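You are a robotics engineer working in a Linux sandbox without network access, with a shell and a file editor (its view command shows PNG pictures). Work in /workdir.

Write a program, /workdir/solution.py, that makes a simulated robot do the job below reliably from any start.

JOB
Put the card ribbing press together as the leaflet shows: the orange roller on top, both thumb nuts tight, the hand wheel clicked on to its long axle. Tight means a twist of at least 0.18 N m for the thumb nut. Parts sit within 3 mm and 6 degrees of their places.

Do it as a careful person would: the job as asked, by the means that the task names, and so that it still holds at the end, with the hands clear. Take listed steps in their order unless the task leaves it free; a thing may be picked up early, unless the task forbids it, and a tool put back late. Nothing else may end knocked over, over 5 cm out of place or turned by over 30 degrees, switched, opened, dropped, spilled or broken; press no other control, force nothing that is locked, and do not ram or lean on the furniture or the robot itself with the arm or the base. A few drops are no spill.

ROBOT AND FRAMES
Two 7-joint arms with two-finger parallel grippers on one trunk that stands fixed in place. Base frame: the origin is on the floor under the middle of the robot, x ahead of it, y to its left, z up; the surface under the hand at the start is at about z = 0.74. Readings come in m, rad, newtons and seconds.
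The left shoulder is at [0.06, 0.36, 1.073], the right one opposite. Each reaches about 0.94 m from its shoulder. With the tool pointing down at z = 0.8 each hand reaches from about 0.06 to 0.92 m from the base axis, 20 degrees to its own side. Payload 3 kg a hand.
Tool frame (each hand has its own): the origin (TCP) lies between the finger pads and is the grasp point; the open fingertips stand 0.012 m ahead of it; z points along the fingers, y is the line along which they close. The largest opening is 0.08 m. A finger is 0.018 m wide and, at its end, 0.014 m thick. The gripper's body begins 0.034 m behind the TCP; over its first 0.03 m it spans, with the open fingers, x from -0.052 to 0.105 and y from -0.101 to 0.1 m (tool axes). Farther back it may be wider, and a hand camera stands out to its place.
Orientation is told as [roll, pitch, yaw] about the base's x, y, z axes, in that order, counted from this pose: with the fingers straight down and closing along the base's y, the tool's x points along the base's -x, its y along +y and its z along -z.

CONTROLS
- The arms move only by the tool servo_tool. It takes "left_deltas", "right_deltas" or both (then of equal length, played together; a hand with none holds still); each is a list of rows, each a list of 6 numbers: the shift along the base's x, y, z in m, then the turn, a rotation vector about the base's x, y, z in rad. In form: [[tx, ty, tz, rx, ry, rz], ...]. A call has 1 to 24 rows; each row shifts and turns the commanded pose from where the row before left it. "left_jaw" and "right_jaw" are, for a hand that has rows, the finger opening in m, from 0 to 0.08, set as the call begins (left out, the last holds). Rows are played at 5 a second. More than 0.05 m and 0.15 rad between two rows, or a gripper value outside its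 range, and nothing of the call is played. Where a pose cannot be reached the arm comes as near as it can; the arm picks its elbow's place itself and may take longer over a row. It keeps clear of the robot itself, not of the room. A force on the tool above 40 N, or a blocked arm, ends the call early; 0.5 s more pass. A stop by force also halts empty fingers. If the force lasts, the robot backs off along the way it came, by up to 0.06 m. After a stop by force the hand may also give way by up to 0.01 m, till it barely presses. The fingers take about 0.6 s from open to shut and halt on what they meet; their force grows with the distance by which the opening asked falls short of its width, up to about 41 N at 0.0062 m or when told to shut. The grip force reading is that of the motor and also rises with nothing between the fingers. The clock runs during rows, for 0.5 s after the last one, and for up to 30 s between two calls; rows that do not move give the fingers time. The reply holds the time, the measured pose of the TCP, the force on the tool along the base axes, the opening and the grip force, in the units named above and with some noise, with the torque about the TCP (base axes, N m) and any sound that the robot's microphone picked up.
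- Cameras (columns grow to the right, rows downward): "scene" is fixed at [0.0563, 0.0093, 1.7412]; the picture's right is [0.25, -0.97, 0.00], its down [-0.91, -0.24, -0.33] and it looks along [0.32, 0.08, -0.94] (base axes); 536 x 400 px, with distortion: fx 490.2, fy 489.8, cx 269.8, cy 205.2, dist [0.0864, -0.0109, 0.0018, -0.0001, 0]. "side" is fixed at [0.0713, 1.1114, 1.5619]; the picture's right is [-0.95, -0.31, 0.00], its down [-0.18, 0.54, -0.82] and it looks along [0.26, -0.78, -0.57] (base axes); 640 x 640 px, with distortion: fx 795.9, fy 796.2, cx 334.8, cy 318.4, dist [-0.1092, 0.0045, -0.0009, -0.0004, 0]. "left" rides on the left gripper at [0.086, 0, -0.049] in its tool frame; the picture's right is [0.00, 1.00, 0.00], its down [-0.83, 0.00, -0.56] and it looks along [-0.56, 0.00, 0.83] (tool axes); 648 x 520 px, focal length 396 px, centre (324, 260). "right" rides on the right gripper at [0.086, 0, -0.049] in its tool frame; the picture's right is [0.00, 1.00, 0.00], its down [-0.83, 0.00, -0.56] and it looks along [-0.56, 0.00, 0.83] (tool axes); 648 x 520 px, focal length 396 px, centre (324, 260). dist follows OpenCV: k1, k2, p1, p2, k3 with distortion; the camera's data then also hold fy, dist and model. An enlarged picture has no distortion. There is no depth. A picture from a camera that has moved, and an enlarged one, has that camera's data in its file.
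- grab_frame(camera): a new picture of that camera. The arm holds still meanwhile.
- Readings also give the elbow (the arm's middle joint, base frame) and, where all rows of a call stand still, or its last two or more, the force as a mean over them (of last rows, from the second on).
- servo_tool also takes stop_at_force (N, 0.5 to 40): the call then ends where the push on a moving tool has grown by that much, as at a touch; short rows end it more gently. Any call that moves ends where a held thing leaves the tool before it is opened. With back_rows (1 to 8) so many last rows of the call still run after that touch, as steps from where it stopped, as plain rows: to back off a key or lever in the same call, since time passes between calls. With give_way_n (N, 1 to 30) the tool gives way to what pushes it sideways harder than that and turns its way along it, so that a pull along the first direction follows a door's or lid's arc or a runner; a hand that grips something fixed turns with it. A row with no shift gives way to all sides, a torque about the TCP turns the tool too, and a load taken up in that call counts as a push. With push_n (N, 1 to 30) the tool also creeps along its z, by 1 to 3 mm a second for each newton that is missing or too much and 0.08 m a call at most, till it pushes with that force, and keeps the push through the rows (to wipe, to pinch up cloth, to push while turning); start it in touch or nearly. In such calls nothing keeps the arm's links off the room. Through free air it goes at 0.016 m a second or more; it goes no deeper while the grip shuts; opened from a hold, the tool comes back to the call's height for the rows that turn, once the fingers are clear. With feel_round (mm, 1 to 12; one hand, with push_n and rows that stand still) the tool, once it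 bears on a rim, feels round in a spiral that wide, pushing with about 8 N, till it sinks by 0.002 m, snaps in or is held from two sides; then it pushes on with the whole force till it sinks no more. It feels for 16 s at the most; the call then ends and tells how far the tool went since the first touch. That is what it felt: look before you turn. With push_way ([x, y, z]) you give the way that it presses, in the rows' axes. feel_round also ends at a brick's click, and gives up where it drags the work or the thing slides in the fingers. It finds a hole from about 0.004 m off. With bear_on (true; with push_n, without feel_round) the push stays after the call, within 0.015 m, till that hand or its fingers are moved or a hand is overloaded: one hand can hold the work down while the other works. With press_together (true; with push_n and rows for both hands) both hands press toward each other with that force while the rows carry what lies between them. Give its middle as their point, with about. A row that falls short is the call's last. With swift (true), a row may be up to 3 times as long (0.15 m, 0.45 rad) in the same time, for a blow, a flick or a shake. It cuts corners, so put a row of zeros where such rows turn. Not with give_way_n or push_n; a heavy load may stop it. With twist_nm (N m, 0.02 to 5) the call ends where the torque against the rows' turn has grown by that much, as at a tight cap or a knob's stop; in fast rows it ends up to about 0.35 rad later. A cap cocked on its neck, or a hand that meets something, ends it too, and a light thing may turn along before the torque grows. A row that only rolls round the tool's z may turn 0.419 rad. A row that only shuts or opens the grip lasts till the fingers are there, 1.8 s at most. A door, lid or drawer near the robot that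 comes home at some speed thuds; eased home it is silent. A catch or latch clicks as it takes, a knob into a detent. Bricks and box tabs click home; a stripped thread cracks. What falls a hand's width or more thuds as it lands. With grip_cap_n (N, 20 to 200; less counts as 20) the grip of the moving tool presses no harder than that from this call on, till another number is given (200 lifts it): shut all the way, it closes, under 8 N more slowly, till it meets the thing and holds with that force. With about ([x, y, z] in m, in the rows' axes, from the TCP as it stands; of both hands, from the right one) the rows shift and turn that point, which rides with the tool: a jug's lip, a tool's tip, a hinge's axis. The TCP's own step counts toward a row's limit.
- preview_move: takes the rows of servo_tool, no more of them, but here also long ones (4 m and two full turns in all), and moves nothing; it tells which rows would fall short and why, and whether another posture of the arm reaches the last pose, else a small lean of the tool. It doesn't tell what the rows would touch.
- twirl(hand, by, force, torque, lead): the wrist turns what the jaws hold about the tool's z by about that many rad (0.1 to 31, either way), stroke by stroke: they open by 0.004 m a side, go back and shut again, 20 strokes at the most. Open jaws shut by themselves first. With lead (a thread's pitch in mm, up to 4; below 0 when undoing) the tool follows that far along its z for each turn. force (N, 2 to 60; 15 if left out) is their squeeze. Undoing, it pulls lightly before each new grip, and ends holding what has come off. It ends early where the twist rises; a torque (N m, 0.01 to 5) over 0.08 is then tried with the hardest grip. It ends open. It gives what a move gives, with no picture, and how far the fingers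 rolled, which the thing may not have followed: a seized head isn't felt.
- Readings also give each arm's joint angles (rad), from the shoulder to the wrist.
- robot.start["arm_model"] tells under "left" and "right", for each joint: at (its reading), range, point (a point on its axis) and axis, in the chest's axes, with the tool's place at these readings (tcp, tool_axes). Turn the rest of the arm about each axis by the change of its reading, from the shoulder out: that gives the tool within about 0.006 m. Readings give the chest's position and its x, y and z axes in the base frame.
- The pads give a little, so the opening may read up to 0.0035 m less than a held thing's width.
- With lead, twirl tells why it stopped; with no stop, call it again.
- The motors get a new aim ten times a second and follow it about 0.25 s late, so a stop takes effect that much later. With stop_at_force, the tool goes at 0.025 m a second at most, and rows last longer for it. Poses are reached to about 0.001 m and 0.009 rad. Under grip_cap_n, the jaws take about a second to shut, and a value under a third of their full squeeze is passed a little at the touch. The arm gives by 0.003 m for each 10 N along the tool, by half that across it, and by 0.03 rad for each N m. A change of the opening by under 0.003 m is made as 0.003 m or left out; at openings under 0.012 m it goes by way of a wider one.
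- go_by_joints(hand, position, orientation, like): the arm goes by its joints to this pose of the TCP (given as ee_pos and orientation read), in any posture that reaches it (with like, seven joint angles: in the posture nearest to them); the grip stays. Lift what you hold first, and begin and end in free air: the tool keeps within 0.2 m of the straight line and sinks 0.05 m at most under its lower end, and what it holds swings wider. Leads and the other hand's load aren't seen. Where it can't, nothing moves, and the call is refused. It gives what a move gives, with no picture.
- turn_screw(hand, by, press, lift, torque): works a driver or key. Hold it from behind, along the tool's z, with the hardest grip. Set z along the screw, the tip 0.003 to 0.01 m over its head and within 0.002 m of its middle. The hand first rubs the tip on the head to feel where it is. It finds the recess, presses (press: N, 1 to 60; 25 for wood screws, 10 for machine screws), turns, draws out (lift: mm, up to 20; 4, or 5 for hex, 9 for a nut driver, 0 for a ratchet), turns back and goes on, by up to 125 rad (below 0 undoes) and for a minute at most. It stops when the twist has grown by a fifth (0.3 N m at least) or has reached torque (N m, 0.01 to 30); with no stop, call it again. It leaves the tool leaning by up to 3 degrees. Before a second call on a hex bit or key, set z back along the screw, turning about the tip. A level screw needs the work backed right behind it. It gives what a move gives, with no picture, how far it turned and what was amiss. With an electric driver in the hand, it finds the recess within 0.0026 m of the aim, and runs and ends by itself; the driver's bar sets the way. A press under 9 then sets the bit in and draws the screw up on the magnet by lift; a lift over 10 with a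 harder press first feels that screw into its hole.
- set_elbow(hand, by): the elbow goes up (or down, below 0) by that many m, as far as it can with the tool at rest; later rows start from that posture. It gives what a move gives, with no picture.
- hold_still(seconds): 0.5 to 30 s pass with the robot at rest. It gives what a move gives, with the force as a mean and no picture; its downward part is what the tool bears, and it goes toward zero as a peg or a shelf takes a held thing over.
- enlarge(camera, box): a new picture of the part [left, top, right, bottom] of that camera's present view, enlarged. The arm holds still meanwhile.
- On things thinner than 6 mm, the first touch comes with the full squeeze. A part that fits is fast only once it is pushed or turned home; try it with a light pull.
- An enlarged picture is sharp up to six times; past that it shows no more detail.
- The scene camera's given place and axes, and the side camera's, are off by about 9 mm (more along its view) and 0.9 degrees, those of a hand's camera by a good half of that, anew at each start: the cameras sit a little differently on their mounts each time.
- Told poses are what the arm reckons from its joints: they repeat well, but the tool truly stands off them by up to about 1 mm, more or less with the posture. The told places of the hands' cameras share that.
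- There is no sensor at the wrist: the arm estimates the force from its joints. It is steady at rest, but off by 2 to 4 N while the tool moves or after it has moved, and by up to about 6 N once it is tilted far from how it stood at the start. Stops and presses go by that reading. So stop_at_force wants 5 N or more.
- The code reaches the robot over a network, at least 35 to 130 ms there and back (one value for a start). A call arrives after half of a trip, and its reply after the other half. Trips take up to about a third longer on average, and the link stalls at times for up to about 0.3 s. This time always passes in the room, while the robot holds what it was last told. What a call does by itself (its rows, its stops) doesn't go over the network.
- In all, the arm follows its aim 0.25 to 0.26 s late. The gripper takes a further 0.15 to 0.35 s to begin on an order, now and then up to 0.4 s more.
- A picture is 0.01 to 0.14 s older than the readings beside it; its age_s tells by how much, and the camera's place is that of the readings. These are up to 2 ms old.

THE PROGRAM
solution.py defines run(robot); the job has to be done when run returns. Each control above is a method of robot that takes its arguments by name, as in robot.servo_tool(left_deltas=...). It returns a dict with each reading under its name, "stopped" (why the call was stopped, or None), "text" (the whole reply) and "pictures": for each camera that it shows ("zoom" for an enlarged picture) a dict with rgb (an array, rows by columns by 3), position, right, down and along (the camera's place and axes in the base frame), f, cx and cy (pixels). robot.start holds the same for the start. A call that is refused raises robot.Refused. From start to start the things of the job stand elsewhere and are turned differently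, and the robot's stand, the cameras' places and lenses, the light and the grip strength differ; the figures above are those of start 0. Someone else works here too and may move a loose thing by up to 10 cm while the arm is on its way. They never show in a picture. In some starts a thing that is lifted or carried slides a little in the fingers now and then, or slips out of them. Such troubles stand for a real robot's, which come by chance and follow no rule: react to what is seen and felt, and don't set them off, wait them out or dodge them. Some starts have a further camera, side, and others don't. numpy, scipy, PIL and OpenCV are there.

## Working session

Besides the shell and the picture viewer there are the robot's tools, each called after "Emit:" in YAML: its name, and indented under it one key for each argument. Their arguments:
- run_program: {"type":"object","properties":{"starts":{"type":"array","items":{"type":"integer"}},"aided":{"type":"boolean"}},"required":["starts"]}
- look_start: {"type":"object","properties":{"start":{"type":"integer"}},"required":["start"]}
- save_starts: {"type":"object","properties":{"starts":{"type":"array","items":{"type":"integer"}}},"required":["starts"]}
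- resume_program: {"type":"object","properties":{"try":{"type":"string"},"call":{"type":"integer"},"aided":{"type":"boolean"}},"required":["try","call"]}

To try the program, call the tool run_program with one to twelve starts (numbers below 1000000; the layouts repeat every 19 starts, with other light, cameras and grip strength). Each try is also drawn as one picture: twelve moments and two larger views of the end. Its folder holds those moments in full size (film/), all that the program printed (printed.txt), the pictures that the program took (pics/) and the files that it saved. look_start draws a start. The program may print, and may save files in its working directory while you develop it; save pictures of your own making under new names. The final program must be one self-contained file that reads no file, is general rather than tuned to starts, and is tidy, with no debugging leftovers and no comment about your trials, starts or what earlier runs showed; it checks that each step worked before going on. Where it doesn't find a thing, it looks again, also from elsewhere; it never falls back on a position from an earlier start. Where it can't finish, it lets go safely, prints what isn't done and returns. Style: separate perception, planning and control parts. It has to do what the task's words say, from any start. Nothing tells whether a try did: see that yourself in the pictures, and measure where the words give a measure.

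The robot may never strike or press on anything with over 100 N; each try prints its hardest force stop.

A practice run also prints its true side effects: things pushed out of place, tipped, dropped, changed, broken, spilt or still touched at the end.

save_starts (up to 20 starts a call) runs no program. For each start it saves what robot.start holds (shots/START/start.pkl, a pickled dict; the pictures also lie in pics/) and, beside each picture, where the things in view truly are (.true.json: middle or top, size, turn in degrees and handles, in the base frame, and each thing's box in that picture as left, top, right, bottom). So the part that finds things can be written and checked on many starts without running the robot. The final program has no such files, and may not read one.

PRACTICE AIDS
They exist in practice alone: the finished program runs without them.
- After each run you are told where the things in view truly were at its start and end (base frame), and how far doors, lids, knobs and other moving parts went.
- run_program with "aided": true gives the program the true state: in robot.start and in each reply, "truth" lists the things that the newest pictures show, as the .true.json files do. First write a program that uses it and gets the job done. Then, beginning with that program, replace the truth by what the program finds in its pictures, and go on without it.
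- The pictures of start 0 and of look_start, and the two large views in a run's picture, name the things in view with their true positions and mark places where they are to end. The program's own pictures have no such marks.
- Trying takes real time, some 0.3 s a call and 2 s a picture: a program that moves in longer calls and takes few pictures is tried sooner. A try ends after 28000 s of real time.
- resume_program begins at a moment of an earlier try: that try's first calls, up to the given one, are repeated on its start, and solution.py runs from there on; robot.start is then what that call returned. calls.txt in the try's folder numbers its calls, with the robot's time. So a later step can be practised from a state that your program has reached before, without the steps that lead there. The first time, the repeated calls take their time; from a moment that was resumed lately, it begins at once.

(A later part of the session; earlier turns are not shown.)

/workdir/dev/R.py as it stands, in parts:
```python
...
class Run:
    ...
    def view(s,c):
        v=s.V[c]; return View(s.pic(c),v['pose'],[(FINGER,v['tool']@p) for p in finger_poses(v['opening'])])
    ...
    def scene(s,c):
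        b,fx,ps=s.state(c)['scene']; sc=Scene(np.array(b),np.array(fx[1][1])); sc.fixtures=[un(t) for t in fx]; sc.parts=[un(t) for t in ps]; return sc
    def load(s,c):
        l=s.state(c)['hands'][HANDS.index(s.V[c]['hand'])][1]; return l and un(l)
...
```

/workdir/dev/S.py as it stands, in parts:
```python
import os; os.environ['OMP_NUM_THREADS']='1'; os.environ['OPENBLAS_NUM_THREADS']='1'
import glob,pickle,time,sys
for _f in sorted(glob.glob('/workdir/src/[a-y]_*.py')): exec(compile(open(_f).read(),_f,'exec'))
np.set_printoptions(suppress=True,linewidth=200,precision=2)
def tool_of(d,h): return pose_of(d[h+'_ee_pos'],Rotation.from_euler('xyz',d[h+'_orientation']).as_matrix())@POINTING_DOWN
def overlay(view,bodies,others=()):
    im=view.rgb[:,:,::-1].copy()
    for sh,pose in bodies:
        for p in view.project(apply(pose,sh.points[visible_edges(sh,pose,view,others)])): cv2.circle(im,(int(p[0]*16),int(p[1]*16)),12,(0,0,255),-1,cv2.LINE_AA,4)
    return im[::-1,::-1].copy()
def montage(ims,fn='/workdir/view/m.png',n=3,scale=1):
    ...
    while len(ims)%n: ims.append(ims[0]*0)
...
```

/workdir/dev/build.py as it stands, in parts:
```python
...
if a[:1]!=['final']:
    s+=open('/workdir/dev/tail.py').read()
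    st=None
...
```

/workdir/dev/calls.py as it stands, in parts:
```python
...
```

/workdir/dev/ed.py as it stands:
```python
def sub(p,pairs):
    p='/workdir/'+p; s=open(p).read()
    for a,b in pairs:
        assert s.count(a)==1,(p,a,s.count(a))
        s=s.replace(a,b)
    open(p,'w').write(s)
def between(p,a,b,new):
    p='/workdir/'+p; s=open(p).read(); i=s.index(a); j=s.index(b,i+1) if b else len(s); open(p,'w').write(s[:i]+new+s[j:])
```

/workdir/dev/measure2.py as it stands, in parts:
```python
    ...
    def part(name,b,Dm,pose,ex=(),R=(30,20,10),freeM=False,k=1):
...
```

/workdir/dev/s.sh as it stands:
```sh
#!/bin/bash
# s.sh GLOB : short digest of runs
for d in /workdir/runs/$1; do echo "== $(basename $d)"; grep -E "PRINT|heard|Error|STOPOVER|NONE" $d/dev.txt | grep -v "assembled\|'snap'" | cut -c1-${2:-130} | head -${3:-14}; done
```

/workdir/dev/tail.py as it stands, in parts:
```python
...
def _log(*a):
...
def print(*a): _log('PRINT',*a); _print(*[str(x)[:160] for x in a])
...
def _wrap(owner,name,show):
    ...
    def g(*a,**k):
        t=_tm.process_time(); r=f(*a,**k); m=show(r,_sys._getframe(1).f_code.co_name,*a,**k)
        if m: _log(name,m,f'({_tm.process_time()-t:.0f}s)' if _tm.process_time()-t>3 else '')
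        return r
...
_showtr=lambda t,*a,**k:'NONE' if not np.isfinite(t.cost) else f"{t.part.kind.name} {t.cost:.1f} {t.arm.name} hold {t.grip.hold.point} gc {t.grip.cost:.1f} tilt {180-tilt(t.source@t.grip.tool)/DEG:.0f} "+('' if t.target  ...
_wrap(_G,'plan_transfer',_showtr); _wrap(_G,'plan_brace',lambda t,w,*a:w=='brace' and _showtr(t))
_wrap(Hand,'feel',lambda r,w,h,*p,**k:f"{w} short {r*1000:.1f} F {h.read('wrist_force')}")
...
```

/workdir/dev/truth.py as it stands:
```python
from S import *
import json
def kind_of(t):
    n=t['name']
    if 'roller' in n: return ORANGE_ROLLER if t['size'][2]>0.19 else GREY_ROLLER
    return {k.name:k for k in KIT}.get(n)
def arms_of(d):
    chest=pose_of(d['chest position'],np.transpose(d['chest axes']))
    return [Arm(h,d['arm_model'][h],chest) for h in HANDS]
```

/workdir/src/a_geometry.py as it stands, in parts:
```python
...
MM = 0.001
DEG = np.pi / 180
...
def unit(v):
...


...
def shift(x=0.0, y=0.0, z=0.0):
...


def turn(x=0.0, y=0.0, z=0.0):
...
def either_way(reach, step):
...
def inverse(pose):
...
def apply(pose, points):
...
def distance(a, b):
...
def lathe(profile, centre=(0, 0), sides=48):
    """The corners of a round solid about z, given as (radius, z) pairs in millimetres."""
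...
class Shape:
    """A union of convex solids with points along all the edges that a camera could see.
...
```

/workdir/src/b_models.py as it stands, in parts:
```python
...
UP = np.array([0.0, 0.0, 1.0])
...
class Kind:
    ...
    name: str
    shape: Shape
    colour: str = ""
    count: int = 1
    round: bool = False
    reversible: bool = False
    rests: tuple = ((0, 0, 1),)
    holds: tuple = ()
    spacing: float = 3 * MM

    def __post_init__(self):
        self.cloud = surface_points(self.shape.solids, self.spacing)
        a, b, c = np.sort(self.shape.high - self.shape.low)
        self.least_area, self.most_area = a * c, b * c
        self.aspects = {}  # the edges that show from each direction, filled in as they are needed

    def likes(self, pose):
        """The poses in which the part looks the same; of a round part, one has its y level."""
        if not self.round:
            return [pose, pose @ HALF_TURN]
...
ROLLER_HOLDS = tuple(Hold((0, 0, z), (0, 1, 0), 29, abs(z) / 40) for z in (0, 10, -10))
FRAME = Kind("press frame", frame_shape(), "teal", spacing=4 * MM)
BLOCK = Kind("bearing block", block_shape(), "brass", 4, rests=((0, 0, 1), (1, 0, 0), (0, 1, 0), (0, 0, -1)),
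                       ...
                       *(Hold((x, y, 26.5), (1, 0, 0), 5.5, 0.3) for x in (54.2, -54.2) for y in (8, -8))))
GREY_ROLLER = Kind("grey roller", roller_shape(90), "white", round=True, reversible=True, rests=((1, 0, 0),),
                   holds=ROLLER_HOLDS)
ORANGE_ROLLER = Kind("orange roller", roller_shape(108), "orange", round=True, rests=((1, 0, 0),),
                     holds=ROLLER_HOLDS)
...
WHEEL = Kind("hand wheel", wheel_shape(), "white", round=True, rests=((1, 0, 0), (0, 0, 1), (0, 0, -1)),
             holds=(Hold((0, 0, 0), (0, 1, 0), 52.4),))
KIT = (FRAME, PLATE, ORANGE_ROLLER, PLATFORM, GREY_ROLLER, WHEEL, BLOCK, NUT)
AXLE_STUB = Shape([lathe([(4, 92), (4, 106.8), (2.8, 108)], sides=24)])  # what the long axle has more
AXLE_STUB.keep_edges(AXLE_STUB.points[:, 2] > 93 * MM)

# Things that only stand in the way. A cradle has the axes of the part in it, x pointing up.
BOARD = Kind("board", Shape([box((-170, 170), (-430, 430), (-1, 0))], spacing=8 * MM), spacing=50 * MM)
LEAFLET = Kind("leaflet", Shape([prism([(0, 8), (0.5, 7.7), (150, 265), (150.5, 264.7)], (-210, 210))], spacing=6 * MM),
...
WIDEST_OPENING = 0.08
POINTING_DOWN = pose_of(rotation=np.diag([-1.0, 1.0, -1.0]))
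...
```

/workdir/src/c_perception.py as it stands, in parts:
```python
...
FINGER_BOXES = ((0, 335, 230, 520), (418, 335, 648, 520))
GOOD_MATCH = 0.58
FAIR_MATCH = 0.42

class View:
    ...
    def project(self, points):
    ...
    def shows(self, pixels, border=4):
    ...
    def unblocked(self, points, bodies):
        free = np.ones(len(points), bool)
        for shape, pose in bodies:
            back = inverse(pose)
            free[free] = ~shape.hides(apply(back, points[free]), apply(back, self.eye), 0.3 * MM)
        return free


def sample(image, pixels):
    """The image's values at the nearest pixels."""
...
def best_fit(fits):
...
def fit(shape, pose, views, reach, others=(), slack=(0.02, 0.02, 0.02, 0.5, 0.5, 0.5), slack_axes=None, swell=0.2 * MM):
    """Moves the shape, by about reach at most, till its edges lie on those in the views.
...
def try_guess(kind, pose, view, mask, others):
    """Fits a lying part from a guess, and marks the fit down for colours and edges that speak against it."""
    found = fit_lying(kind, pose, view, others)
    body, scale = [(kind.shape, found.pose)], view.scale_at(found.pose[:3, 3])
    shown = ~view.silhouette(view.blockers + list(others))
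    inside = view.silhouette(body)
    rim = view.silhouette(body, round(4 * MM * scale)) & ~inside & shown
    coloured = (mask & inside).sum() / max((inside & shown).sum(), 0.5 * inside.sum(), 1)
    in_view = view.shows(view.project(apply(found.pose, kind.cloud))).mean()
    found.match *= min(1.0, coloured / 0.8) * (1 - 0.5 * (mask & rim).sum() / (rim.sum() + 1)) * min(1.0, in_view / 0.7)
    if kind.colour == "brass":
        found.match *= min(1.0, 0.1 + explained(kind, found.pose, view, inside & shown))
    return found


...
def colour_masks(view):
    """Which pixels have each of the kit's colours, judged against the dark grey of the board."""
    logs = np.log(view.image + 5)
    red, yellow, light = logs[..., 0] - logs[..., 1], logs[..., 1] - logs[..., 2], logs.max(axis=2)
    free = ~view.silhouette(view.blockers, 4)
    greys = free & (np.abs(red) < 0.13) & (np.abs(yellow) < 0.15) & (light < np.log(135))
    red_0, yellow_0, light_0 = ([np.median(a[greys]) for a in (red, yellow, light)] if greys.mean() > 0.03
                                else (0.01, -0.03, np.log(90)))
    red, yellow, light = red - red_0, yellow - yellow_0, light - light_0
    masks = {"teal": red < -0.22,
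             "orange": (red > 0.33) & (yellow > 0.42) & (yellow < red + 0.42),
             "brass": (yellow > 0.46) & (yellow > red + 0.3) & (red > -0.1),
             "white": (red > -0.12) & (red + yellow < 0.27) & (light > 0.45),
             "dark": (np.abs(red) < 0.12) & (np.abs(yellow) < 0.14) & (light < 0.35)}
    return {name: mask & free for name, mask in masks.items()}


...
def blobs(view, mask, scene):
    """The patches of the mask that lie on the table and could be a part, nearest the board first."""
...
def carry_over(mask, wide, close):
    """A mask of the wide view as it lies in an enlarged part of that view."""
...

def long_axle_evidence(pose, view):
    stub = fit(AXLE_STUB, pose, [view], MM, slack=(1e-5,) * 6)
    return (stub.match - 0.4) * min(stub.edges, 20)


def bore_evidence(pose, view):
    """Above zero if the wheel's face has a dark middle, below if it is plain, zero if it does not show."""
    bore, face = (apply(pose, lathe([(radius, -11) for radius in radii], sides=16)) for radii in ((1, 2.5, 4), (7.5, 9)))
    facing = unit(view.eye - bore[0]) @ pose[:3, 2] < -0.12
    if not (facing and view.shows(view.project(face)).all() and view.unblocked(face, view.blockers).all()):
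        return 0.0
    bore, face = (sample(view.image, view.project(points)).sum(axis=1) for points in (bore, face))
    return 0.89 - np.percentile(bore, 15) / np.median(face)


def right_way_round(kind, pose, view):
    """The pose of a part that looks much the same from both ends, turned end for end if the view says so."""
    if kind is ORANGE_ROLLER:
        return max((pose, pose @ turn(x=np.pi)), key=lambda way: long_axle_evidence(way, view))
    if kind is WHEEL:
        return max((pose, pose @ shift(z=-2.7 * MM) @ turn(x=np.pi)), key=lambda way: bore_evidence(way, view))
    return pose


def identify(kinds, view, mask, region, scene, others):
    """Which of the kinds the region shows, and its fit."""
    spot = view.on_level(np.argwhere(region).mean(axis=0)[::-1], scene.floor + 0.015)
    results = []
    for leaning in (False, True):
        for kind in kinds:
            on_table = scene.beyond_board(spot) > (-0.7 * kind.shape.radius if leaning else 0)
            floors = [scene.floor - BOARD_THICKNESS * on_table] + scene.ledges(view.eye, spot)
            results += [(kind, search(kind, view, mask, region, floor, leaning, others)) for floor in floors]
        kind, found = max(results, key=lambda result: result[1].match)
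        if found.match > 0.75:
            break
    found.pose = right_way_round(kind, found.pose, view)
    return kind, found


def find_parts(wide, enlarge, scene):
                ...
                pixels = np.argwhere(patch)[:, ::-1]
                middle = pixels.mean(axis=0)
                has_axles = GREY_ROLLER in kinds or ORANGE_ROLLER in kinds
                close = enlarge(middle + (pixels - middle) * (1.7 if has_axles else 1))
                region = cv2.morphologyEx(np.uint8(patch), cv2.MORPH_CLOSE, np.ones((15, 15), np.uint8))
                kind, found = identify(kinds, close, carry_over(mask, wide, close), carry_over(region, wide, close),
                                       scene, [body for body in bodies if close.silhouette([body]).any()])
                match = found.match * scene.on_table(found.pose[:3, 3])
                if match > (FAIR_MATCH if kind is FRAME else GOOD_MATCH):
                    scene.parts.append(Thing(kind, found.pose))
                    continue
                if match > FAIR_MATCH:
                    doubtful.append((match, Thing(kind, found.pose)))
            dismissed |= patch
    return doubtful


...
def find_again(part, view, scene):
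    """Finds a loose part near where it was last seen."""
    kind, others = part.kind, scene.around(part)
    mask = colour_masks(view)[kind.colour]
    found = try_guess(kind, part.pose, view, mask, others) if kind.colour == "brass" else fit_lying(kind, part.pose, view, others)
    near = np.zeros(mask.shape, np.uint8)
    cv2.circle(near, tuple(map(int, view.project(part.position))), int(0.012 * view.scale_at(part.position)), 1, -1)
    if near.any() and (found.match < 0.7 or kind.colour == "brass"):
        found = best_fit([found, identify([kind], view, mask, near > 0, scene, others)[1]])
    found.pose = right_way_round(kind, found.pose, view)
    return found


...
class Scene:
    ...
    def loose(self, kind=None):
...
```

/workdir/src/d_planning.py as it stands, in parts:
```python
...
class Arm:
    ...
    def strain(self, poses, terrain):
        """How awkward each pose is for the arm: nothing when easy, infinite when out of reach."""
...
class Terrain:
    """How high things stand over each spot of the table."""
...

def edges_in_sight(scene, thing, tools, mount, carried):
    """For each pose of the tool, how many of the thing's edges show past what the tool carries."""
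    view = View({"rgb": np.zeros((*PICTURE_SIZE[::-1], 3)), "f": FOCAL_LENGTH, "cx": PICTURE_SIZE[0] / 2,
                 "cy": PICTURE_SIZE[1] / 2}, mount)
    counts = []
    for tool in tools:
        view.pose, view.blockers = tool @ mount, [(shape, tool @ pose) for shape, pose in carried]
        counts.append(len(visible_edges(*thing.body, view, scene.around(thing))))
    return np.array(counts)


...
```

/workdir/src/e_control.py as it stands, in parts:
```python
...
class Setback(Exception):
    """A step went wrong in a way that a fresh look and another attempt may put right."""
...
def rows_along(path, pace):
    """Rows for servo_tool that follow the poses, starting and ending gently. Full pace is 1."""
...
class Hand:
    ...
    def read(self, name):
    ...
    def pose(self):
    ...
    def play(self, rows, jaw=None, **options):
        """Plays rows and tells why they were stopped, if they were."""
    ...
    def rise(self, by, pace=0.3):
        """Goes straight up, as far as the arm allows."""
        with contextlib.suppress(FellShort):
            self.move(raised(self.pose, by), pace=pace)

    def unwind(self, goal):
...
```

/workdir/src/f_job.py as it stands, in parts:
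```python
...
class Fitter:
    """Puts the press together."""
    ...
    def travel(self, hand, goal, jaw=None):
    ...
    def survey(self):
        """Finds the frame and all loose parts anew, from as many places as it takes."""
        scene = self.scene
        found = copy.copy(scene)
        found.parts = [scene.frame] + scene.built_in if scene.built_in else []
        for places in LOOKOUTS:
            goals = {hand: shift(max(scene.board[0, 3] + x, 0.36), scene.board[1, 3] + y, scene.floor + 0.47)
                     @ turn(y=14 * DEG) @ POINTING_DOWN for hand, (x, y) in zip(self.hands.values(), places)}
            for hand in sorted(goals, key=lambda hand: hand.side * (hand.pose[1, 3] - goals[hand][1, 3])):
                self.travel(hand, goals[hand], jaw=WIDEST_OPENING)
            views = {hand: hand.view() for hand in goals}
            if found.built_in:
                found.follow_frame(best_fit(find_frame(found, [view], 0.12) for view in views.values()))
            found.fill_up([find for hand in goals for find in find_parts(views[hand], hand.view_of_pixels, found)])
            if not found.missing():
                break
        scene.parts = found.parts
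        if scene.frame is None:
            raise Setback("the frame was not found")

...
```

```bash
cd /workdir/dev; python - <<'E'
from ed import *
sub('dev/tail.py',[("lambda t,w,*a:w=='brace'","lambda t,w,*a,**k:w=='brace'"),
("; m=show(r,_sys._getframe(1).f_code.co_name,*a,**k)\n","\n        try: m=show(r,_sys._getframe(1).f_code.co_name,*a,**k)\n        except Exception as e: m='logging Error '+repr(e)\n")])
E
grep -B3 "PRINT" ../runs/015_start45/dev.txt | grep -v identify | cut -c1-110; grep -B12 "PRINT" ../runs/015_start47/dev.txt | grep -E "plan_|in_hand|PRINT" | cut -c1-110;  grep "PRINT" ../runs/015_start50/dev.txt | cut -c1-100
```

```text
[35 45s] PRINT Setback: the right hand fell short
--
[60 75s] PRINT Setback: the right hand fell short
--
[85 103s] PRINT Setback: the right hand fell short
--
[110 132s] PRINT Setback: the right hand fell short
[68 104s] plan_transfer grey roller 1.9 left hold (0, 0, -10) gc 0.2 tilt 12 15 slide 0  
[76 115s] find_in_hand roller m=0.62 n=187 d=0.7/0.3  
[80 130s] find_in_hand roller m=0.85 n=195 d=1.0/3.9  
[82 132s] find_in_hand roller m=0.84 n=195 d=0.1/0.1  
[82 132s] PRINT Setback: the grey roller has slid too far in the fingers
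[105 180s] PRINT Setback: stopped in row 5 (right hand): the held thing left the tool
[195 332s] PRINT Setback: stopped in row 13 (left hand): the held thing left the tool
```

```bash
cd /workdir/dev && python calls.py 015_start45 33 35 | cut -c1-250; grep identify ../runs/015_start45/dev.txt | head -19 | cut -c1-80; grep -E "^\[1[1-4][0-9] " ../runs/015_start45/dev.txt | grep -E "wheel m=0.[3-9]|roller|plan_|frame" | cut -c1-90 | head
```

```text
33 servo_tool left (7, [0.1, 0.16, -0.0, -0.002, 0.003, 0.007]) {'left_jaw': 0.08} -> [0.6879, 0.3922, 1.2183] [-0.002, 0.241, -0.001] q [-0.002, 0.487, -0.073, 0.967, 0.021, 1.929, -0.066] F [-0.1, -0.6, 1.6] o 0.0801 
34 servo_tool right (7, [0.08, 0.18, -0.0, 0.004, -0.002, -0.004]) {'right_jaw': 0.08} -> [0.6651, -0.0984, 1.217] [-0.004, 0.246, 0.003] q [0.316, 0.789, 0.185, 0.466, -0.03, 2.119, 0.447] F [1.6, -1.4, -0.7] o 0.0801 
35 servo_tool right (8, [0.003, 0.071, 0.001, 0.004, -0.002, -0.004]) {} -> [0.6638, -0.0936, 1.2159] [-0.004, 0.246, 0.003] q [0.328, 0.81, 0.182, 0.431, -0.028, 2.131, 0.454] F [2.1, -2.3, -0.7] o 0.0801 
[15 18s] identify press frame m=0.72 at [729. -84. 748.] tilt 0  
[16 18s] identify top plate m=0.08 at [ 482. -143.  776.] tilt 22  
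[17 18s] identify feed platform m=0.94 at [767. 379. 776.] tilt 0  
[18 18s] identify grey roller m=0.67 at [574. 283. 763.] tilt 87  
[19 18s] identify hand wheel m=0.21 at [484. 615. 767.] tilt 116  
[20 18s] identify feed platform m=0.37 at [534. 626. 769.] tilt 25  
[21 18s] identify hand wheel m=0.26 at [634. 630. 767.] tilt 106  
[22 18s] identify hand wheel m=0.21 at [ 953. -243.  768.] tilt 72  
[23 18s] identify bearing block m=0.90 at [518. 328. 763.] tilt 0  
[24 18s] identify bearing block m=0.91 at [532. 132. 762.] tilt 0  
[25 18s] identify bearing block m=0.87 at [608. 145. 763.] tilt 0  
[26 18s] identify bearing block m=0.82 at [714. 130. 761.] tilt 1  
[27 18s] identify thumb nut m=0.89 at [642. 301. 755.] tilt 0  
[28 18s] identify top plate m=0.89 at [ 489. -226.  756.] tilt 0  
[29 18s] identify orange roller m=0.37 at [ 574. -258.  763.] tilt 91  
[30 18s] identify feed platform m=0.87 at [ 755. -265.  776.] tilt 0  
[31 18s] identify hand wheel m=0.89 at [ 659. -319.  776.] tilt 89  
[32 18s] identify thumb nut m=0.90 at [ 656. -384.  755.] tilt 0  
[40 49s] identify press frame m=0.74 at [729. -84. 748.] tilt 0  
[115 136s] identify press frame m=0.74 at [730. -85. 749.] tilt 0  
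[118 136s] identify grey roller m=0.77 at [575. 282. 763.] tilt 93  
[130 136s] identify orange roller m=0.43 at [ 574. -258.  763.] tilt 89  
[132 136s] identify hand wheel m=0.92 at [ 659. -318.  776.] tilt 89  
[133 136s] plan_transfer bearing block 1.2 right hold (0, 0, 7) gc 0.0 tilt 1 0 slide 26  
[146 181s] find_frame frame m=0.80 n=853 d=1.4/0.1  
[148 183s] find_frame frame m=0.75 n=1507 d=0.2/0.0  
```

```bash
cd /workdir/dev && cat > t1.py <<'E'
from R import *
ims=[]
for n,c in (('015_start45',29),('014_start46',29)):
    r=Run(n); v=r.view(c); M=colour_masks(v); print([l[:70] for l in open(f'/workdir/runs/{n}/dev.txt') if l.startswith(f'[{c} ')])
    w=r.view(max(k for k in r.V if k<c and r.V[k]['hand']==r.V[c]['hand'] and r.L['calls'][k-1][0]=='grab_frame')); W=colour_masks(w)
    ims+=[cv2.imread(f'/workdir/runs/{n}/o{c:03d}.jpg'),np.uint8(np.dstack([carry_over(W[k],w,v) for k in ('white','brass','orange')])*255)[::-1,::-1]]
montage(ims,n=2,scale=0.7)
E
python t1.py
```

```text
['[29 18s] identify orange roller m=0.37 at [ 574. -258.  763.] tilt 91 ']
['[29 19s] identify orange roller m=0.35 at [ 570. -321.  763.] tilt 89 ']
```

View /workdir/view/m.png

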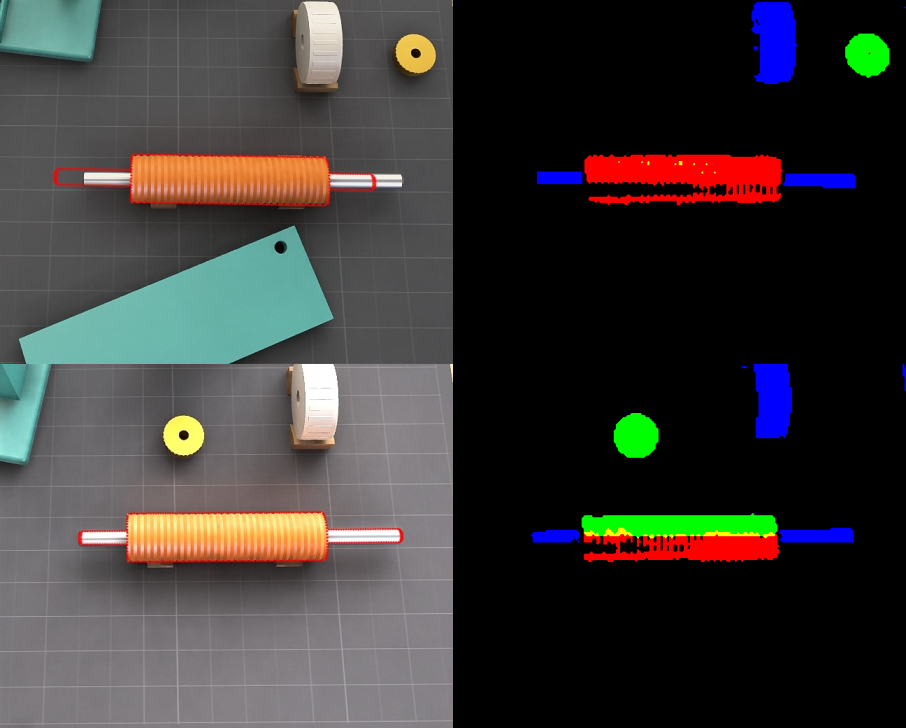

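```bash
cd /workdir/dev && python - <<'E'
from ed import *
between('src/c_perception.py','def long_axle_evidence(','def bore_evidence(','''def long_axle_evidence(pose, view):
    """Above zero if the stretch that only the long axle has looks more like the axle than like what lies beyond."""
    back = inverse(pose)
    across = np.cross(UP, unit(apply(back, view.eye) - 0.1 * UP))
    strips = []
    for start in (76, 98, 118):
        points = apply(pose, (start + np.arange(8))[:, None, None] * MM * UP + either_way(7, 0.5)[:, None] * MM * unit(across))
        if not (view.shows(view.project(points)).all() and view.unblocked(points.reshape(-1, 3), view.blockers).all()):
            return 0.0
        strips.append(sample(view.image, view.project(points)).mean(axis=0))
    axle, stretch, beyond = strips
    return (np.abs(stretch - beyond).mean() - np.abs(stretch - axle).mean()) * (across @ across)


''')
sub('src/c_perception.py',[('''    back = inverse(pose)
    across = np.cross(UP, unit(apply(back, view.eye) - 0.1 * UP))''','''    across = np.cross(UP, unit(apply(inverse(pose), view.eye) - 0.1 * UP))'''),
('''    masks = {"teal": red < -0.22,
             "orange": (red > 0.33) & (yellow > 0.42) & (yellow < red + 0.42),
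''','''    deep_orange = np.float32((red > 0.33) & (yellow > 0.42) & (yellow < red + 0.42))
    by_orange = cv2.blur(deep_orange, (int(view.focal / 16),) * 2) > 0.12  # glare may have bleached it
    masks = {"teal": red < -0.22,
             "orange": by_orange & (red + yellow > 0.5),
'''),
('''min(1.0, coloured / 0.8) *''','''min(1.0, coloured / (0.6 if kind is ORANGE_ROLLER else 0.8)) *''')])
between('src/b_models.py','AXLE_STUB = ','\n# Things that only','')
sub('src/c_perception.py',[('''    found.match *= min(1.0, coloured / (0.6 if kind is ORANGE_ROLLER else 0.8)) * (1 - 0.5 * (mask & rim).sum() / (rim.sum() + 1)) * min(1.0, in_view / 0.7)
''','''    found.match *= min(1.0, coloured / (0.6 if kind is ORANGE_ROLLER else 0.8)) * min(1.0, in_view / 0.7)
    found.match *= 1 - 0.5 * (mask & rim).sum() / (rim.sum() + 1)
''')])
sub('src/d_planning.py',[('''def edges_in_sight(''','''def plan_lookout(arm, scene, x, y):
    """A pose for looking over the board from this far off its middle, or from as near to that as the arm gets."""
    tools = np.array([shift(max(scene.board[0, 3] + x - back, 0.36), scene.board[1, 3] + y, scene.floor + 0.47 - back / 2)
                      @ turn(y=14 * DEG - 1.5 * back) @ POINTING_DOWN for back in np.arange(0, 0.3, 0.02)])
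    return tools[np.argmax(arm.strain(tools, Terrain(scene)) < 0.6)]


def edges_in_sight(''')])
sub('src/f_job.py',[('''            goals = {hand: shift(max(scene.board[0, 3] + x, 0.36), scene.board[1, 3] + y, scene.floor + 0.47)
                     @ turn(y=14 * DEG) @ POINTING_DOWN for hand, (x, y) in zip(self.hands.values(), places)}
''','''            goals = {hand: plan_lookout(hand.arm, scene, *place) for hand, place in zip(self.hands.values(), places)}
'''),
('''                self.travel(hand, goals[hand], jaw=WIDEST_OPENING)
''','''                with contextlib.suppress(FellShort):
                    self.travel(hand, goals[hand], jaw=WIDEST_OPENING)
''')])
E
cat > t_or.py <<'E'
from R import *
import re
out=[]
for n in sorted(glob.glob('/workdir/runs/01[145]*')):
    r=Run(os.path.basename(n)); txt=open(n+'/dev.txt').read(); o=[]
    for c,m in re.findall(r'\[(\d+) \d+s\] identify orange roller m=([\d.]+)',txt)[:1]:
        c=int(c); v=r.view(c); w=r.view(max(k for k in r.V if k<c and r.V[k]['hand']==r.V[c]['hand'] and r.L['calls'][k-1][0]=='grab_frame')); sc=r.scene(c); sc.parts=[]
        M=colour_masks(w)['orange']; p=blobs(w,M,sc)[0][1]
        k,f=identify([ORANGE_ROLLER],v,carry_over(M,w,v),carry_over(p,w,v),sc,[])
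        o.append(f'{m}->{f.match:.2f} y{f.pose[1,2]:+.0f} {long_axle_evidence(f.pose,v):.0f}/{long_axle_evidence(f.pose@turn(x=np.pi),v):.0f}')
    for c in re.findall(r'\[(\d+) \d+s\] find_again roller',txt):
        c=int(c); p=min([p for p in r.scene(c).loose() if 'roller' in p.kind.name],key=lambda p:distance(p.pose,r.V[c]['tool'])); v=r.view(c)
        if p.kind is ORANGE_ROLLER: o.append(f'h y{p.pose[1,2]:+.0f} {long_axle_evidence(p.pose,v):.0f}/{long_axle_evidence(p.pose@turn(x=np.pi),v):.0f}')
    print(n[-2:],*o,end=' | ')
E
python t_or.py
```

```text
19 0.81->0.54 y-1 66/1 | 20 0.53->0.51 y-1 60/-74 h y-1 10/0 | 21 0.77->0.49 y-1 66/-78 h y-1 8/0 | 24 0.78->0.53 y-1 63/-79 h y-1 4/0 | 38 0.75->0.46 y-1 51/5 h y-1 3/0 | 43 0.73->0.44 y-1 60/-56 h y-1 2/0 | 46 0.35->0.63 y-1 55/-68 h y-1 0/-12 | 50 0.59->0.51 y-1 61/-66 | 51 0.48->0.50 y-1 50/-62 h y-1 0/0 | 54 0.61->0.55 y-1 34/-69 h y-1 2/0 | 42 0.46->0.48 y-1 53/-51 | 44 0.53->0.54 y-1 64/-63 | 45 0.37->0.48 y-1 56/-67 | 47 0.54->0.49 y-1 65/-71 | 48 0.41->0.51 y-1 47/-52 | 49 0.47->0.51 y-1 66/-66 | 50 0.35->0.49 y-1 64/-66 | 55 0.39->0.51 y-1 60/-74 | 
```

```bash
cd /workdir/dev && cat > t1.py <<'E'
from R import *
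import re
def shp(r,c,long_end):
    return Shape([lathe([(14.45, -60), (14.45, 60)])]+[lathe([(r, s * 60), (r, s * (end - c)), (r-c, s * end)], sides=24) for s, end in ((1, long_end), (-1, 90))])
RS=(3.6,4,4.4,4.8,5.2); S={rr:{GREY_ROLLER:shp(rr,1.3,90),ORANGE_ROLLER:shp(rr,1.3,108)} for rr in RS}; ims=[]
for n in sorted(glob.glob('/workdir/runs/014*')):
    r=Run(os.path.basename(n))
    for c in [int(m) for m in re.findall(r'\[(\d+) \d+s\] find_in_hand roller',open(f'{n}/dev.txt').read())][::3]:
        l=r.load(c); p=r.V[c]['tool']@l.pose; v=r.view(c)
        print(n[-2:],c,l.kind.name,[round(fit(S[rr][l.kind],p,[v],1.5*MM,(),(0.002,)*3+(0.03,)*3).match,2) for rr in RS]); ims.append(overlay(v,[(S[4][l.kind],p)]))
montage(ims[:8],n=4,scale=0.5)
E
python t1.py
```

```text
38 77 grey roller [0.45, 0.49, 0.51, 0.77, 0.54]
38 192 orange roller [0.89, 0.82, 0.74, 0.91, 0.85]
43 80 grey roller [0.62, 0.62, 0.68, 0.75, 0.58]
43 87 grey roller [0.67, 0.74, 0.8, 0.8, 0.62]
43 122 grey roller [0.64, 0.77, 0.74, 0.79, 0.7]
43 300 orange roller [0.7, 0.68, 0.72, 0.78, 0.84]
46 83 grey roller [0.7, 0.81, 0.72, 0.85, 0.72]
46 201 orange roller [0.78, 0.84, 0.78, 0.91, 0.83]
50 156 grey roller [0.72, 0.74, 0.76, 0.74, 0.71]
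51 78 grey roller [0.8, 0.77, 0.76, 0.73, 0.69]
51 163 orange roller [0.89, 0.89, 0.79, 0.88, 0.8]
54 79 grey roller [0.82, 0.81, 0.79, 0.78, 0.74]
54 253 orange roller [0.81, 0.79, 0.73, 0.86, 0.85]
```

View /workdir/view/m.png

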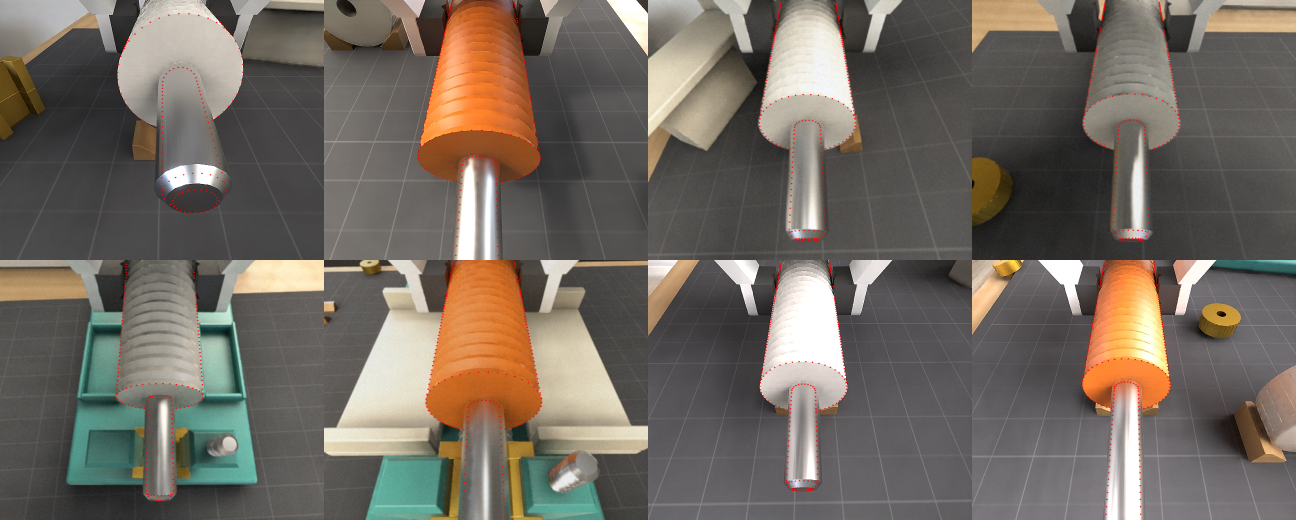

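```bash
cd /workdir/dev && python - <<'E'
from ed import *
between('src/c_perception.py','def right_way_round(','def identify(','''def right_way_round(kind, pose, view, known_axis=(0, 0, 0)):
    """The pose of a part that looks much the same from both ends, turned end for end if the view says so."""
    if kind is ORANGE_ROLLER:
        evidence, flipped = long_axle_evidence, pose @ turn(x=np.pi)
    elif kind is WHEEL:
        evidence, flipped = bore_evidence, pose @ shift(z=-2.7 * MM) @ turn(x=np.pi)
    else:
        return pose
    return max((pose, flipped), key=lambda way: evidence(way, view) + 0.02 * (way[:3, 2] @ known_axis))


''')
sub('src/c_perception.py',[('.mean()) * (across @ across)','.mean()) * (across @ across) / 255'),
('''        found = best_fit([found, identify([kind], view, mask, near > 0, scene, others)[1]])
    found.pose = right_way_round(kind, found.pose, view)''','''        found = best_fit([found, identify([kind], view, mask, near > 0, scene, others)[1]])
    found.pose = right_way_round(kind, found.pose, view, part.pose[:3, 2])'''),
('if match > (FAIR_MATCH if kind is FRAME else GOOD_MATCH):','if match > kind.good_match:'),
('''                if match > FAIR_MATCH:
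                    doubtful''','''                if match > 0.72 * kind.good_match:
                    doubtful'''),
('GOOD_MATCH = 0.58\n','')])
sub('src/b_models.py',[('''    spacing: float = 3 * MM

''','''    spacing: float = 3 * MM
    good_match: float = 0.58  # less for things with rounded or shiny edges, which show badly

'''),
('"teal", spacing=4 * MM)','"teal", spacing=4 * MM, good_match=0.45)'),
('''rests=((1, 0, 0),),
                   holds=ROLLER_HOLDS)''','''rests=((1, 0, 0),),
                   holds=ROLLER_HOLDS, good_match=0.5)'''),
('''                     holds=ROLLER_HOLDS)''','''                     holds=ROLLER_HOLDS, good_match=0.38)''')])
E
cat > x_drop.py <<'E'
_mv=Hand.move; _rng=[None]; _nd=[0,None]
def _mv2(self,*path,pace=0.5,jaw=None):
    if _rng[0] is None: _rng[0]=np.random.default_rng(int(abs(self.pose[0,3])*1e4))
    if self.load and _nd[1] is not self.load.kind: _nd[:]=0,self.load.kind
    if self.load and pace==0.4 and len(path)>6 and _nd[0]<2 and _rng[0].random()<0.55:
        _nd[0]+=1
        rows=rows_along([self.pose,*path],pace); k=int(_rng[0].integers(1,min(len(rows)-3,18))) if len(rows)>4 else 1
        self.play(rows[:k]); p=self.pose@self.load.pose
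        _log('DROP',self.load.kind.name,k,len(rows),p[:3,3]*1000)
        self.play(rows[k:k+4],jaw=self.opening+0.012); raise Setback('dropped on purpose')
    return _mv(self,*path,pace=pace,jaw=jaw)
Hand.move=_mv2
_tt=Fitter.tighten
E
sed -i 's/PRINT|heard|Error|STOPOVER|NONE/PRINT|heard|Error|DROP|STOPOVER|NONE/; s/assembled/assembled\\|on purpose\\|thud/' s.sh; cd ..; python dev/build.py dev/x_drop.py
```

```text
(no output)
```

Emit:
run_program:
  starts: [40,52,53,56]
  aided: true

```text
start 40: the program ran to its end; ended at 1460 s after 649 calls; force stops 0; side effects: none; picture: runs/016_start40/film.png
truly, at the start (base frame, m): press frame middle [0.541, 0.114, 0.802], turned -89.0 degrees; bearing block middle [0.353, 0.446, 0.763], turned -30.0 degrees; bearing block middle [0.608, 0.388, 0.763], turned -112.0 degrees; bearing block middle [0.458, 0.523, 0.763], turned -171.0 degrees; bearing block middle [0.5, 0.345, 0.763], turned -106.0 degrees; ribbed roller middle [0.424, 0.383, 0.765], turned -3.0 degrees; ribbed roller middle [0.429, -0.166, 0.765], turned 4.0 degrees; feed platform middle [0.6, 0.493, 0.777], turned -18.0 degrees; feed platform middle [0.551, -0.059, 0.777], turned 140.0 degrees; top plate middle [0.33, 0.273, 0.756], turned 73.0 degrees; thumb nut middle [0.642, 0.332, 0.755], turned 96.0 degrees; thumb nut middle [0.363, -0.066, 0.755], turned -21.0 degrees; hand wheel middle [0.514, -0.216, 0.776], turned -93.0 degrees; black project board middle [0.481, 0.114, 0.751], turned -89.0 degrees; ribbing press leaflet middle [0.793, 0.158, 0.873], turned -85.0 degrees; folded teal t-shirt middle [0.646, -0.482, 0.771], turned -89.0 degrees
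truly, at the end (base frame, m): press frame middle [0.541, 0.114, 0.802], turned -89.0 degrees; bearing block middle [0.542, 0.039, 0.817], turned -89.0 degrees; bearing block middle [0.539, 0.19, 0.787], turned -89.0 degrees; bearing block middle [0.54, 0.19, 0.817], turned 91.0 degrees; bearing block middle [0.541, 0.039, 0.787], turned -89.0 degrees; ribbed roller middle [0.54, 0.115, 0.792], turned 0.0 degrees; ribbed roller middle [0.541, 0.106, 0.822], turned -179.0 degrees; feed platform middle [0.494, 0.113, 0.791], turned -90.0 degrees; feed platform middle [0.588, 0.114, 0.791], turned 91.0 degrees; top plate middle [0.541, 0.115, 0.84], turned 91.0 degrees; thumb nut middle [0.561, 0.04, 0.855], turned 58.0 degrees; thumb nut middle [0.52, 0.189, 0.855], turned -72.0 degrees; hand wheel middle [0.542, 0.011, 0.822], turned 1.0 degrees
Setback: dropped on purpose
Setback: dropped on purpose
Setback: stopped in row 7 (right hand): the held thing left the tool
Setback: stopped in row 24 (left hand): the held thing left the tool
Setback: dropped on purpose
Setback: dropped on purpose
Setback: stopped in row 5 (right hand): the held thing left the tool
Setback: stopped in row 11 (left hand): the held thing left the tool
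Setback: dropped on purpose
Setback: dropped on purpose
Setback: dropped on purpose
Setback: dropped on purpose
The press is assembled.

start 52: the program ran to its end; ended at 958 s after 552 calls; force stops 0; side effects: none; picture: runs/016_start52/film.png
truly, at the start (base frame, m): press frame middle [0.518, 0.029, 0.802], turned 12.0 degrees; bearing block middle [0.494, 0.374, 0.763], turned 157.0 degrees; bearing block middle [0.624, 0.258, 0.763], turned 154.0 degrees; bearing block middle [0.501, -0.104, 0.763], turned 121.0 degrees; bearing block middle [0.523, 0.145, 0.763], turned -91.0 degrees; ribbed roller middle [0.42, 0.27, 0.765], turned -2.0 degrees; ribbed roller middle [0.42, -0.279, 0.765], turned 5.0 degrees; feed platform middle [0.608, 0.356, 0.777], turned -153.0 degrees; feed platform middle [0.634, -0.291, 0.777], turned -52.0 degrees; top plate middle [0.336, -0.079, 0.756], turned 100.0 degrees; thumb nut middle [0.348, 0.066, 0.755], turned 147.0 degrees; thumb nut middle [0.591, -0.152, 0.755], turned -54.0 degrees; hand wheel middle [0.505, -0.33, 0.776], turned -92.0 degrees; black project board middle [0.475, 0.0, 0.751], turned -90.0 degrees; folded teal t-shirt middle [0.645, -0.582, 0.771], turned -89.0 degrees; ribbing press leaflet middle [0.813, 0.01, 0.873], turned -85.0 degrees
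truly, at the end (base frame, m): press frame middle [0.518, 0.029, 0.802], turned 12.0 degrees; bearing block middle [0.591, 0.044, 0.817], turned 12.0 degrees; bearing block middle [0.591, 0.044, 0.787], turned -168.0 degrees; bearing block middle [0.445, 0.014, 0.817], turned -168.0 degrees; bearing block middle [0.445, 0.014, 0.787], turned 11.0 degrees; ribbed roller middle [0.518, 0.029, 0.792], turned 101.0 degrees; ribbed roller middle [0.509, 0.027, 0.822], turned 102.0 degrees; feed platform middle [0.509, 0.075, 0.791], turned -168.0 degrees; feed platform middle [0.531, -0.03, 0.785], turned 14.0 degrees; top plate middle [0.548, -0.088, 0.756], turned -165.0 degrees; thumb nut middle [0.348, 0.066, 0.755], turned 147.0 degrees; thumb nut middle [0.591, -0.152, 0.755], turned -54.0 degrees; hand wheel middle [0.505, -0.33, 0.776], turned -119.0 degrees
Setback: dropped on purpose
Setback: dropped on purpose
Setback: dropped on purpose
Setback: dropped on purpose
Setback: dropped on purpose
Setback: dropped on purpose
Setback: dropped on purpose
Setback: dropped on purpose
Setback: dropped on purpose
Setback: there is no way to take the part
Setback: there is no way to take the part
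Setback: there is no way to take the part
Setback: there is no way to take the part
Setback: there is no way to take the part
Setback: there is no way to take the part
Not finished. Still to be fitted: top plate, hand wheel, thumb nut

start 53: the program ran to its end; ended at 385 s after 232 calls; force stops 0; side effects: none; picture: runs/016_start53/film.png
truly, at the start (base frame, m): press frame middle [0.579, 0.002, 0.802], turned -90.0 degrees; bearing block middle [0.609, 0.127, 0.763], turned -88.0 degrees; bearing block middle [0.514, 0.175, 0.763], turned -86.0 degrees; bearing block middle [0.597, 0.427, 0.763], turned -49.0 degrees; bearing block middle [0.476, 0.401, 0.763], turned -173.0 degrees; ribbed roller middle [0.462, 0.271, 0.765], turned -1.0 degrees; ribbed roller middle [0.466, -0.278, 0.765], turned 5.0 degrees; feed platform middle [0.621, 0.306, 0.777], turned 94.0 degrees; feed platform middle [0.596, -0.242, 0.777], turned 113.0 degrees; top plate middle [0.429, 0.001, 0.756], turned -90.0 degrees; thumb nut middle [0.352, -0.037, 0.755], turned -78.0 degrees; thumb nut middle [0.417, -0.176, 0.755], turned 164.0 degrees; hand wheel middle [0.551, -0.328, 0.776], turned -93.0 degrees; black project board middle [0.519, 0.002, 0.751], turned -90.0 degrees
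truly, at the end (base frame, m): press frame middle [0.579, 0.002, 0.802], turned -90.0 degrees; bearing block middle [0.609, 0.127, 0.763], turned -88.0 degrees; bearing block middle [0.58, -0.073, 0.787], turned -90.0 degrees; bearing block middle [0.579, 0.077, 0.787], turned -89.0 degrees; bearing block middle [0.476, 0.401, 0.763], turned -173.0 degrees; ribbed roller middle [0.461, 0.026, 0.763], turned 4.0 degrees; ribbed roller middle [0.466, -0.278, 0.765], turned 5.0 degrees; feed platform middle [0.621, 0.306, 0.777], turned 94.0 degrees; feed platform middle [0.596, -0.242, 0.777], turned 113.0 degrees; top plate middle [0.42, 0.001, 0.756], turned -85.0 degrees; thumb nut middle [0.352, -0.037, 0.755], turned -78.0 degrees; thumb nut middle [0.417, -0.176, 0.755], turned 164.0 degrees; hand wheel middle [0.551, -0.328, 0.776], turned -98.0 degrees
Setback: dropped on purpose
Setback: dropped on purpose
Setback: there is no way to take the part
Setback: there is no way to take the part
Setback: there is no way to take the part
Setback: there is no way to take the part
Setback: there is no way to take the part
Setback: there is no way to take the part
Not finished. Still to be fitted: top plate, orange roller, feed platform, grey roller, hand wheel, bearing block, thumb nut

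start 56: the program ran to its end; ended at 685 s after 522 calls; force stops 0; side effects: press roller low on the floor; picture: runs/016_start56/film.png
truly, at the start (base frame, m): press frame middle [0.526, 0.064, 0.802], turned -89.0 degrees; bearing block middle [0.634, 0.052, 0.763], turned -157.0 degrees; bearing block middle [0.473, 0.248, 0.763], turned -4.0 degrees; bearing block middle [0.456, 0.424, 0.763], turned 119.0 degrees; bearing block middle [0.474, 0.352, 0.763], turned -160.0 degrees; ribbed roller middle [0.406, 0.332, 0.765], turned 0.0 degrees; ribbed roller middle [0.417, -0.217, 0.765], turned 3.0 degrees; feed platform middle [0.617, 0.448, 0.777], turned 143.0 degrees; feed platform middle [0.652, -0.256, 0.775], turned 13.0 degrees; top plate middle [0.385, 0.071, 0.756], turned 74.0 degrees; thumb nut middle [0.562, 0.213, 0.755], turned 153.0 degrees; thumb nut middle [0.608, -0.336, 0.755], turned 50.0 degrees; hand wheel middle [0.503, -0.266, 0.776], turned -93.0 degrees; black project board middle [0.466, 0.063, 0.751], turned -89.0 degrees; ribbing press leaflet middle [0.815, 0.013, 0.873], turned -94.0 degrees
truly, at the end (base frame, m): press frame middle [0.526, 0.064, 0.802], turned -89.0 degrees; bearing block middle [0.634, 0.052, 0.763], turned -157.0 degrees; bearing block middle [0.44, 0.095, 0.766], turned -5.0 degrees; bearing block middle [0.528, -0.011, 0.787], turned 91.0 degrees; bearing block middle [0.525, 0.139, 0.787], turned -89.0 degrees; ribbed roller middle [-0.004, 0.266, 0.015], turned 91.0 degrees; ribbed roller middle [0.417, -0.217, 0.765], turned 6.0 degrees; feed platform middle [0.617, 0.448, 0.777], turned 143.0 degrees; feed platform middle [0.653, -0.256, 0.775], turned 13.0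 degrees; top plate middle [0.385, 0.071, 0.756], turned 73.0 degrees; thumb nut middle [0.562, 0.213, 0.755], turned 153.0 degrees; thumb nut middle [0.608, -0.336, 0.755], turned 50.0 degrees; hand wheel middle [0.503, -0.266, 0.776], turned -99.0 degrees
Setback: dropped on purpose
Setback: dropped on purpose
Setback: dropped on purpose
Setback: no grey roller was found
Setback: no grey roller was found
Setback: no grey roller was found
Setback: no grey roller was found
Setback: no grey roller was found
Setback: no grey roller was found
Not finished. Still to be fitted: top plate, orange roller, feed platform, grey roller, hand wheel, bearing block, thumb nut
```

```bash
cd /workdir; for s in 40 52 53 56; do echo == $s; grep -E "DROP|PRINT.*held" runs/016_start$s/dev.txt | cut -c1-70; done; cd dev; python - <<'E'
from S import *
ims=[]
for s in (52,53,56):
    f=sorted(glob.glob(f'/workdir/runs/016_start{s}/film/*'));
    im=cv2.imread(f'/workdir/runs/016_start{s}/film.png')[400:600,986:1254]; ims.append(im)
montage(ims,scale=0.7)
E
```

```text
== 40
[76 105s] DROP grey roller 10 25 [423.01 234.04 827.06]
[109 150s] DROP grey roller 10 16 [467.02 126.74 844.96]
[159 225s] PRINT Setback: stopped in row 7 (right hand): the held thin
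[222 324s] PRINT Setback: stopped in row 24 (left hand): the held thin
[268 388s] DROP bearing block 5 77 [378.03 427.39 793.29]
[297 430s] DROP bearing block 15 71 [402.35 284.96 796.4 ]
[363 559s] PRINT Setback: stopped in row 5 (right hand): the held thin
[412 640s] PRINT Setback: stopped in row 11 (left hand): the held thin
[436 675s] DROP thumb nut 5 18 [406.84  97.96 826.15]
[463 717s] DROP thumb nut 6 15 [419.61 178.35 823.24]
[556 1258s] DROP hand wheel 6 12 [ 498.7  -132.02  799.83]
[579 1310s] DROP hand wheel 3 38 [ 496.34 -138.2   785.11]
== 52
[42 58s] DROP bearing block 2 34 [514.71 145.37 789.71]
[98 156s] DROP bearing block 8 21 [550.89 194.   788.02]
[148 236s] DROP grey roller 14 26 [511.87 167.23 828.75]
[182 288s] DROP grey roller 3 13 [513.75 136.2  817.7 ]
[231 370s] DROP feed platform 3 28 [ 627.97 -288.63  830.86]
[264 424s] DROP feed platform 11 24 [ 542.24 -146.8   824.92]
[372 612s] DROP orange roller 10 28 [ 472.31 -204.52  791.1 ]
[400 681s] DROP orange roller 5 18 [ 502.33 -139.92  797.12]
[450 785s] DROP top plate 4 8 [526.64 -18.43 900.98]
== 53
[40 54s] DROP bearing block 3 28 [590.92 421.14 814.02]
[110 167s] DROP grey roller 15 23 [492.46  46.15 843.08]
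== 56
[45 62s] DROP bearing block 16 30 [429.02 112.44 800.94]
[100 138s] DROP bearing block 13 24 [519.45 278.44 799.99]
[192 286s] DROP grey roller 11 21 [438.12 167.24 826.44]
```

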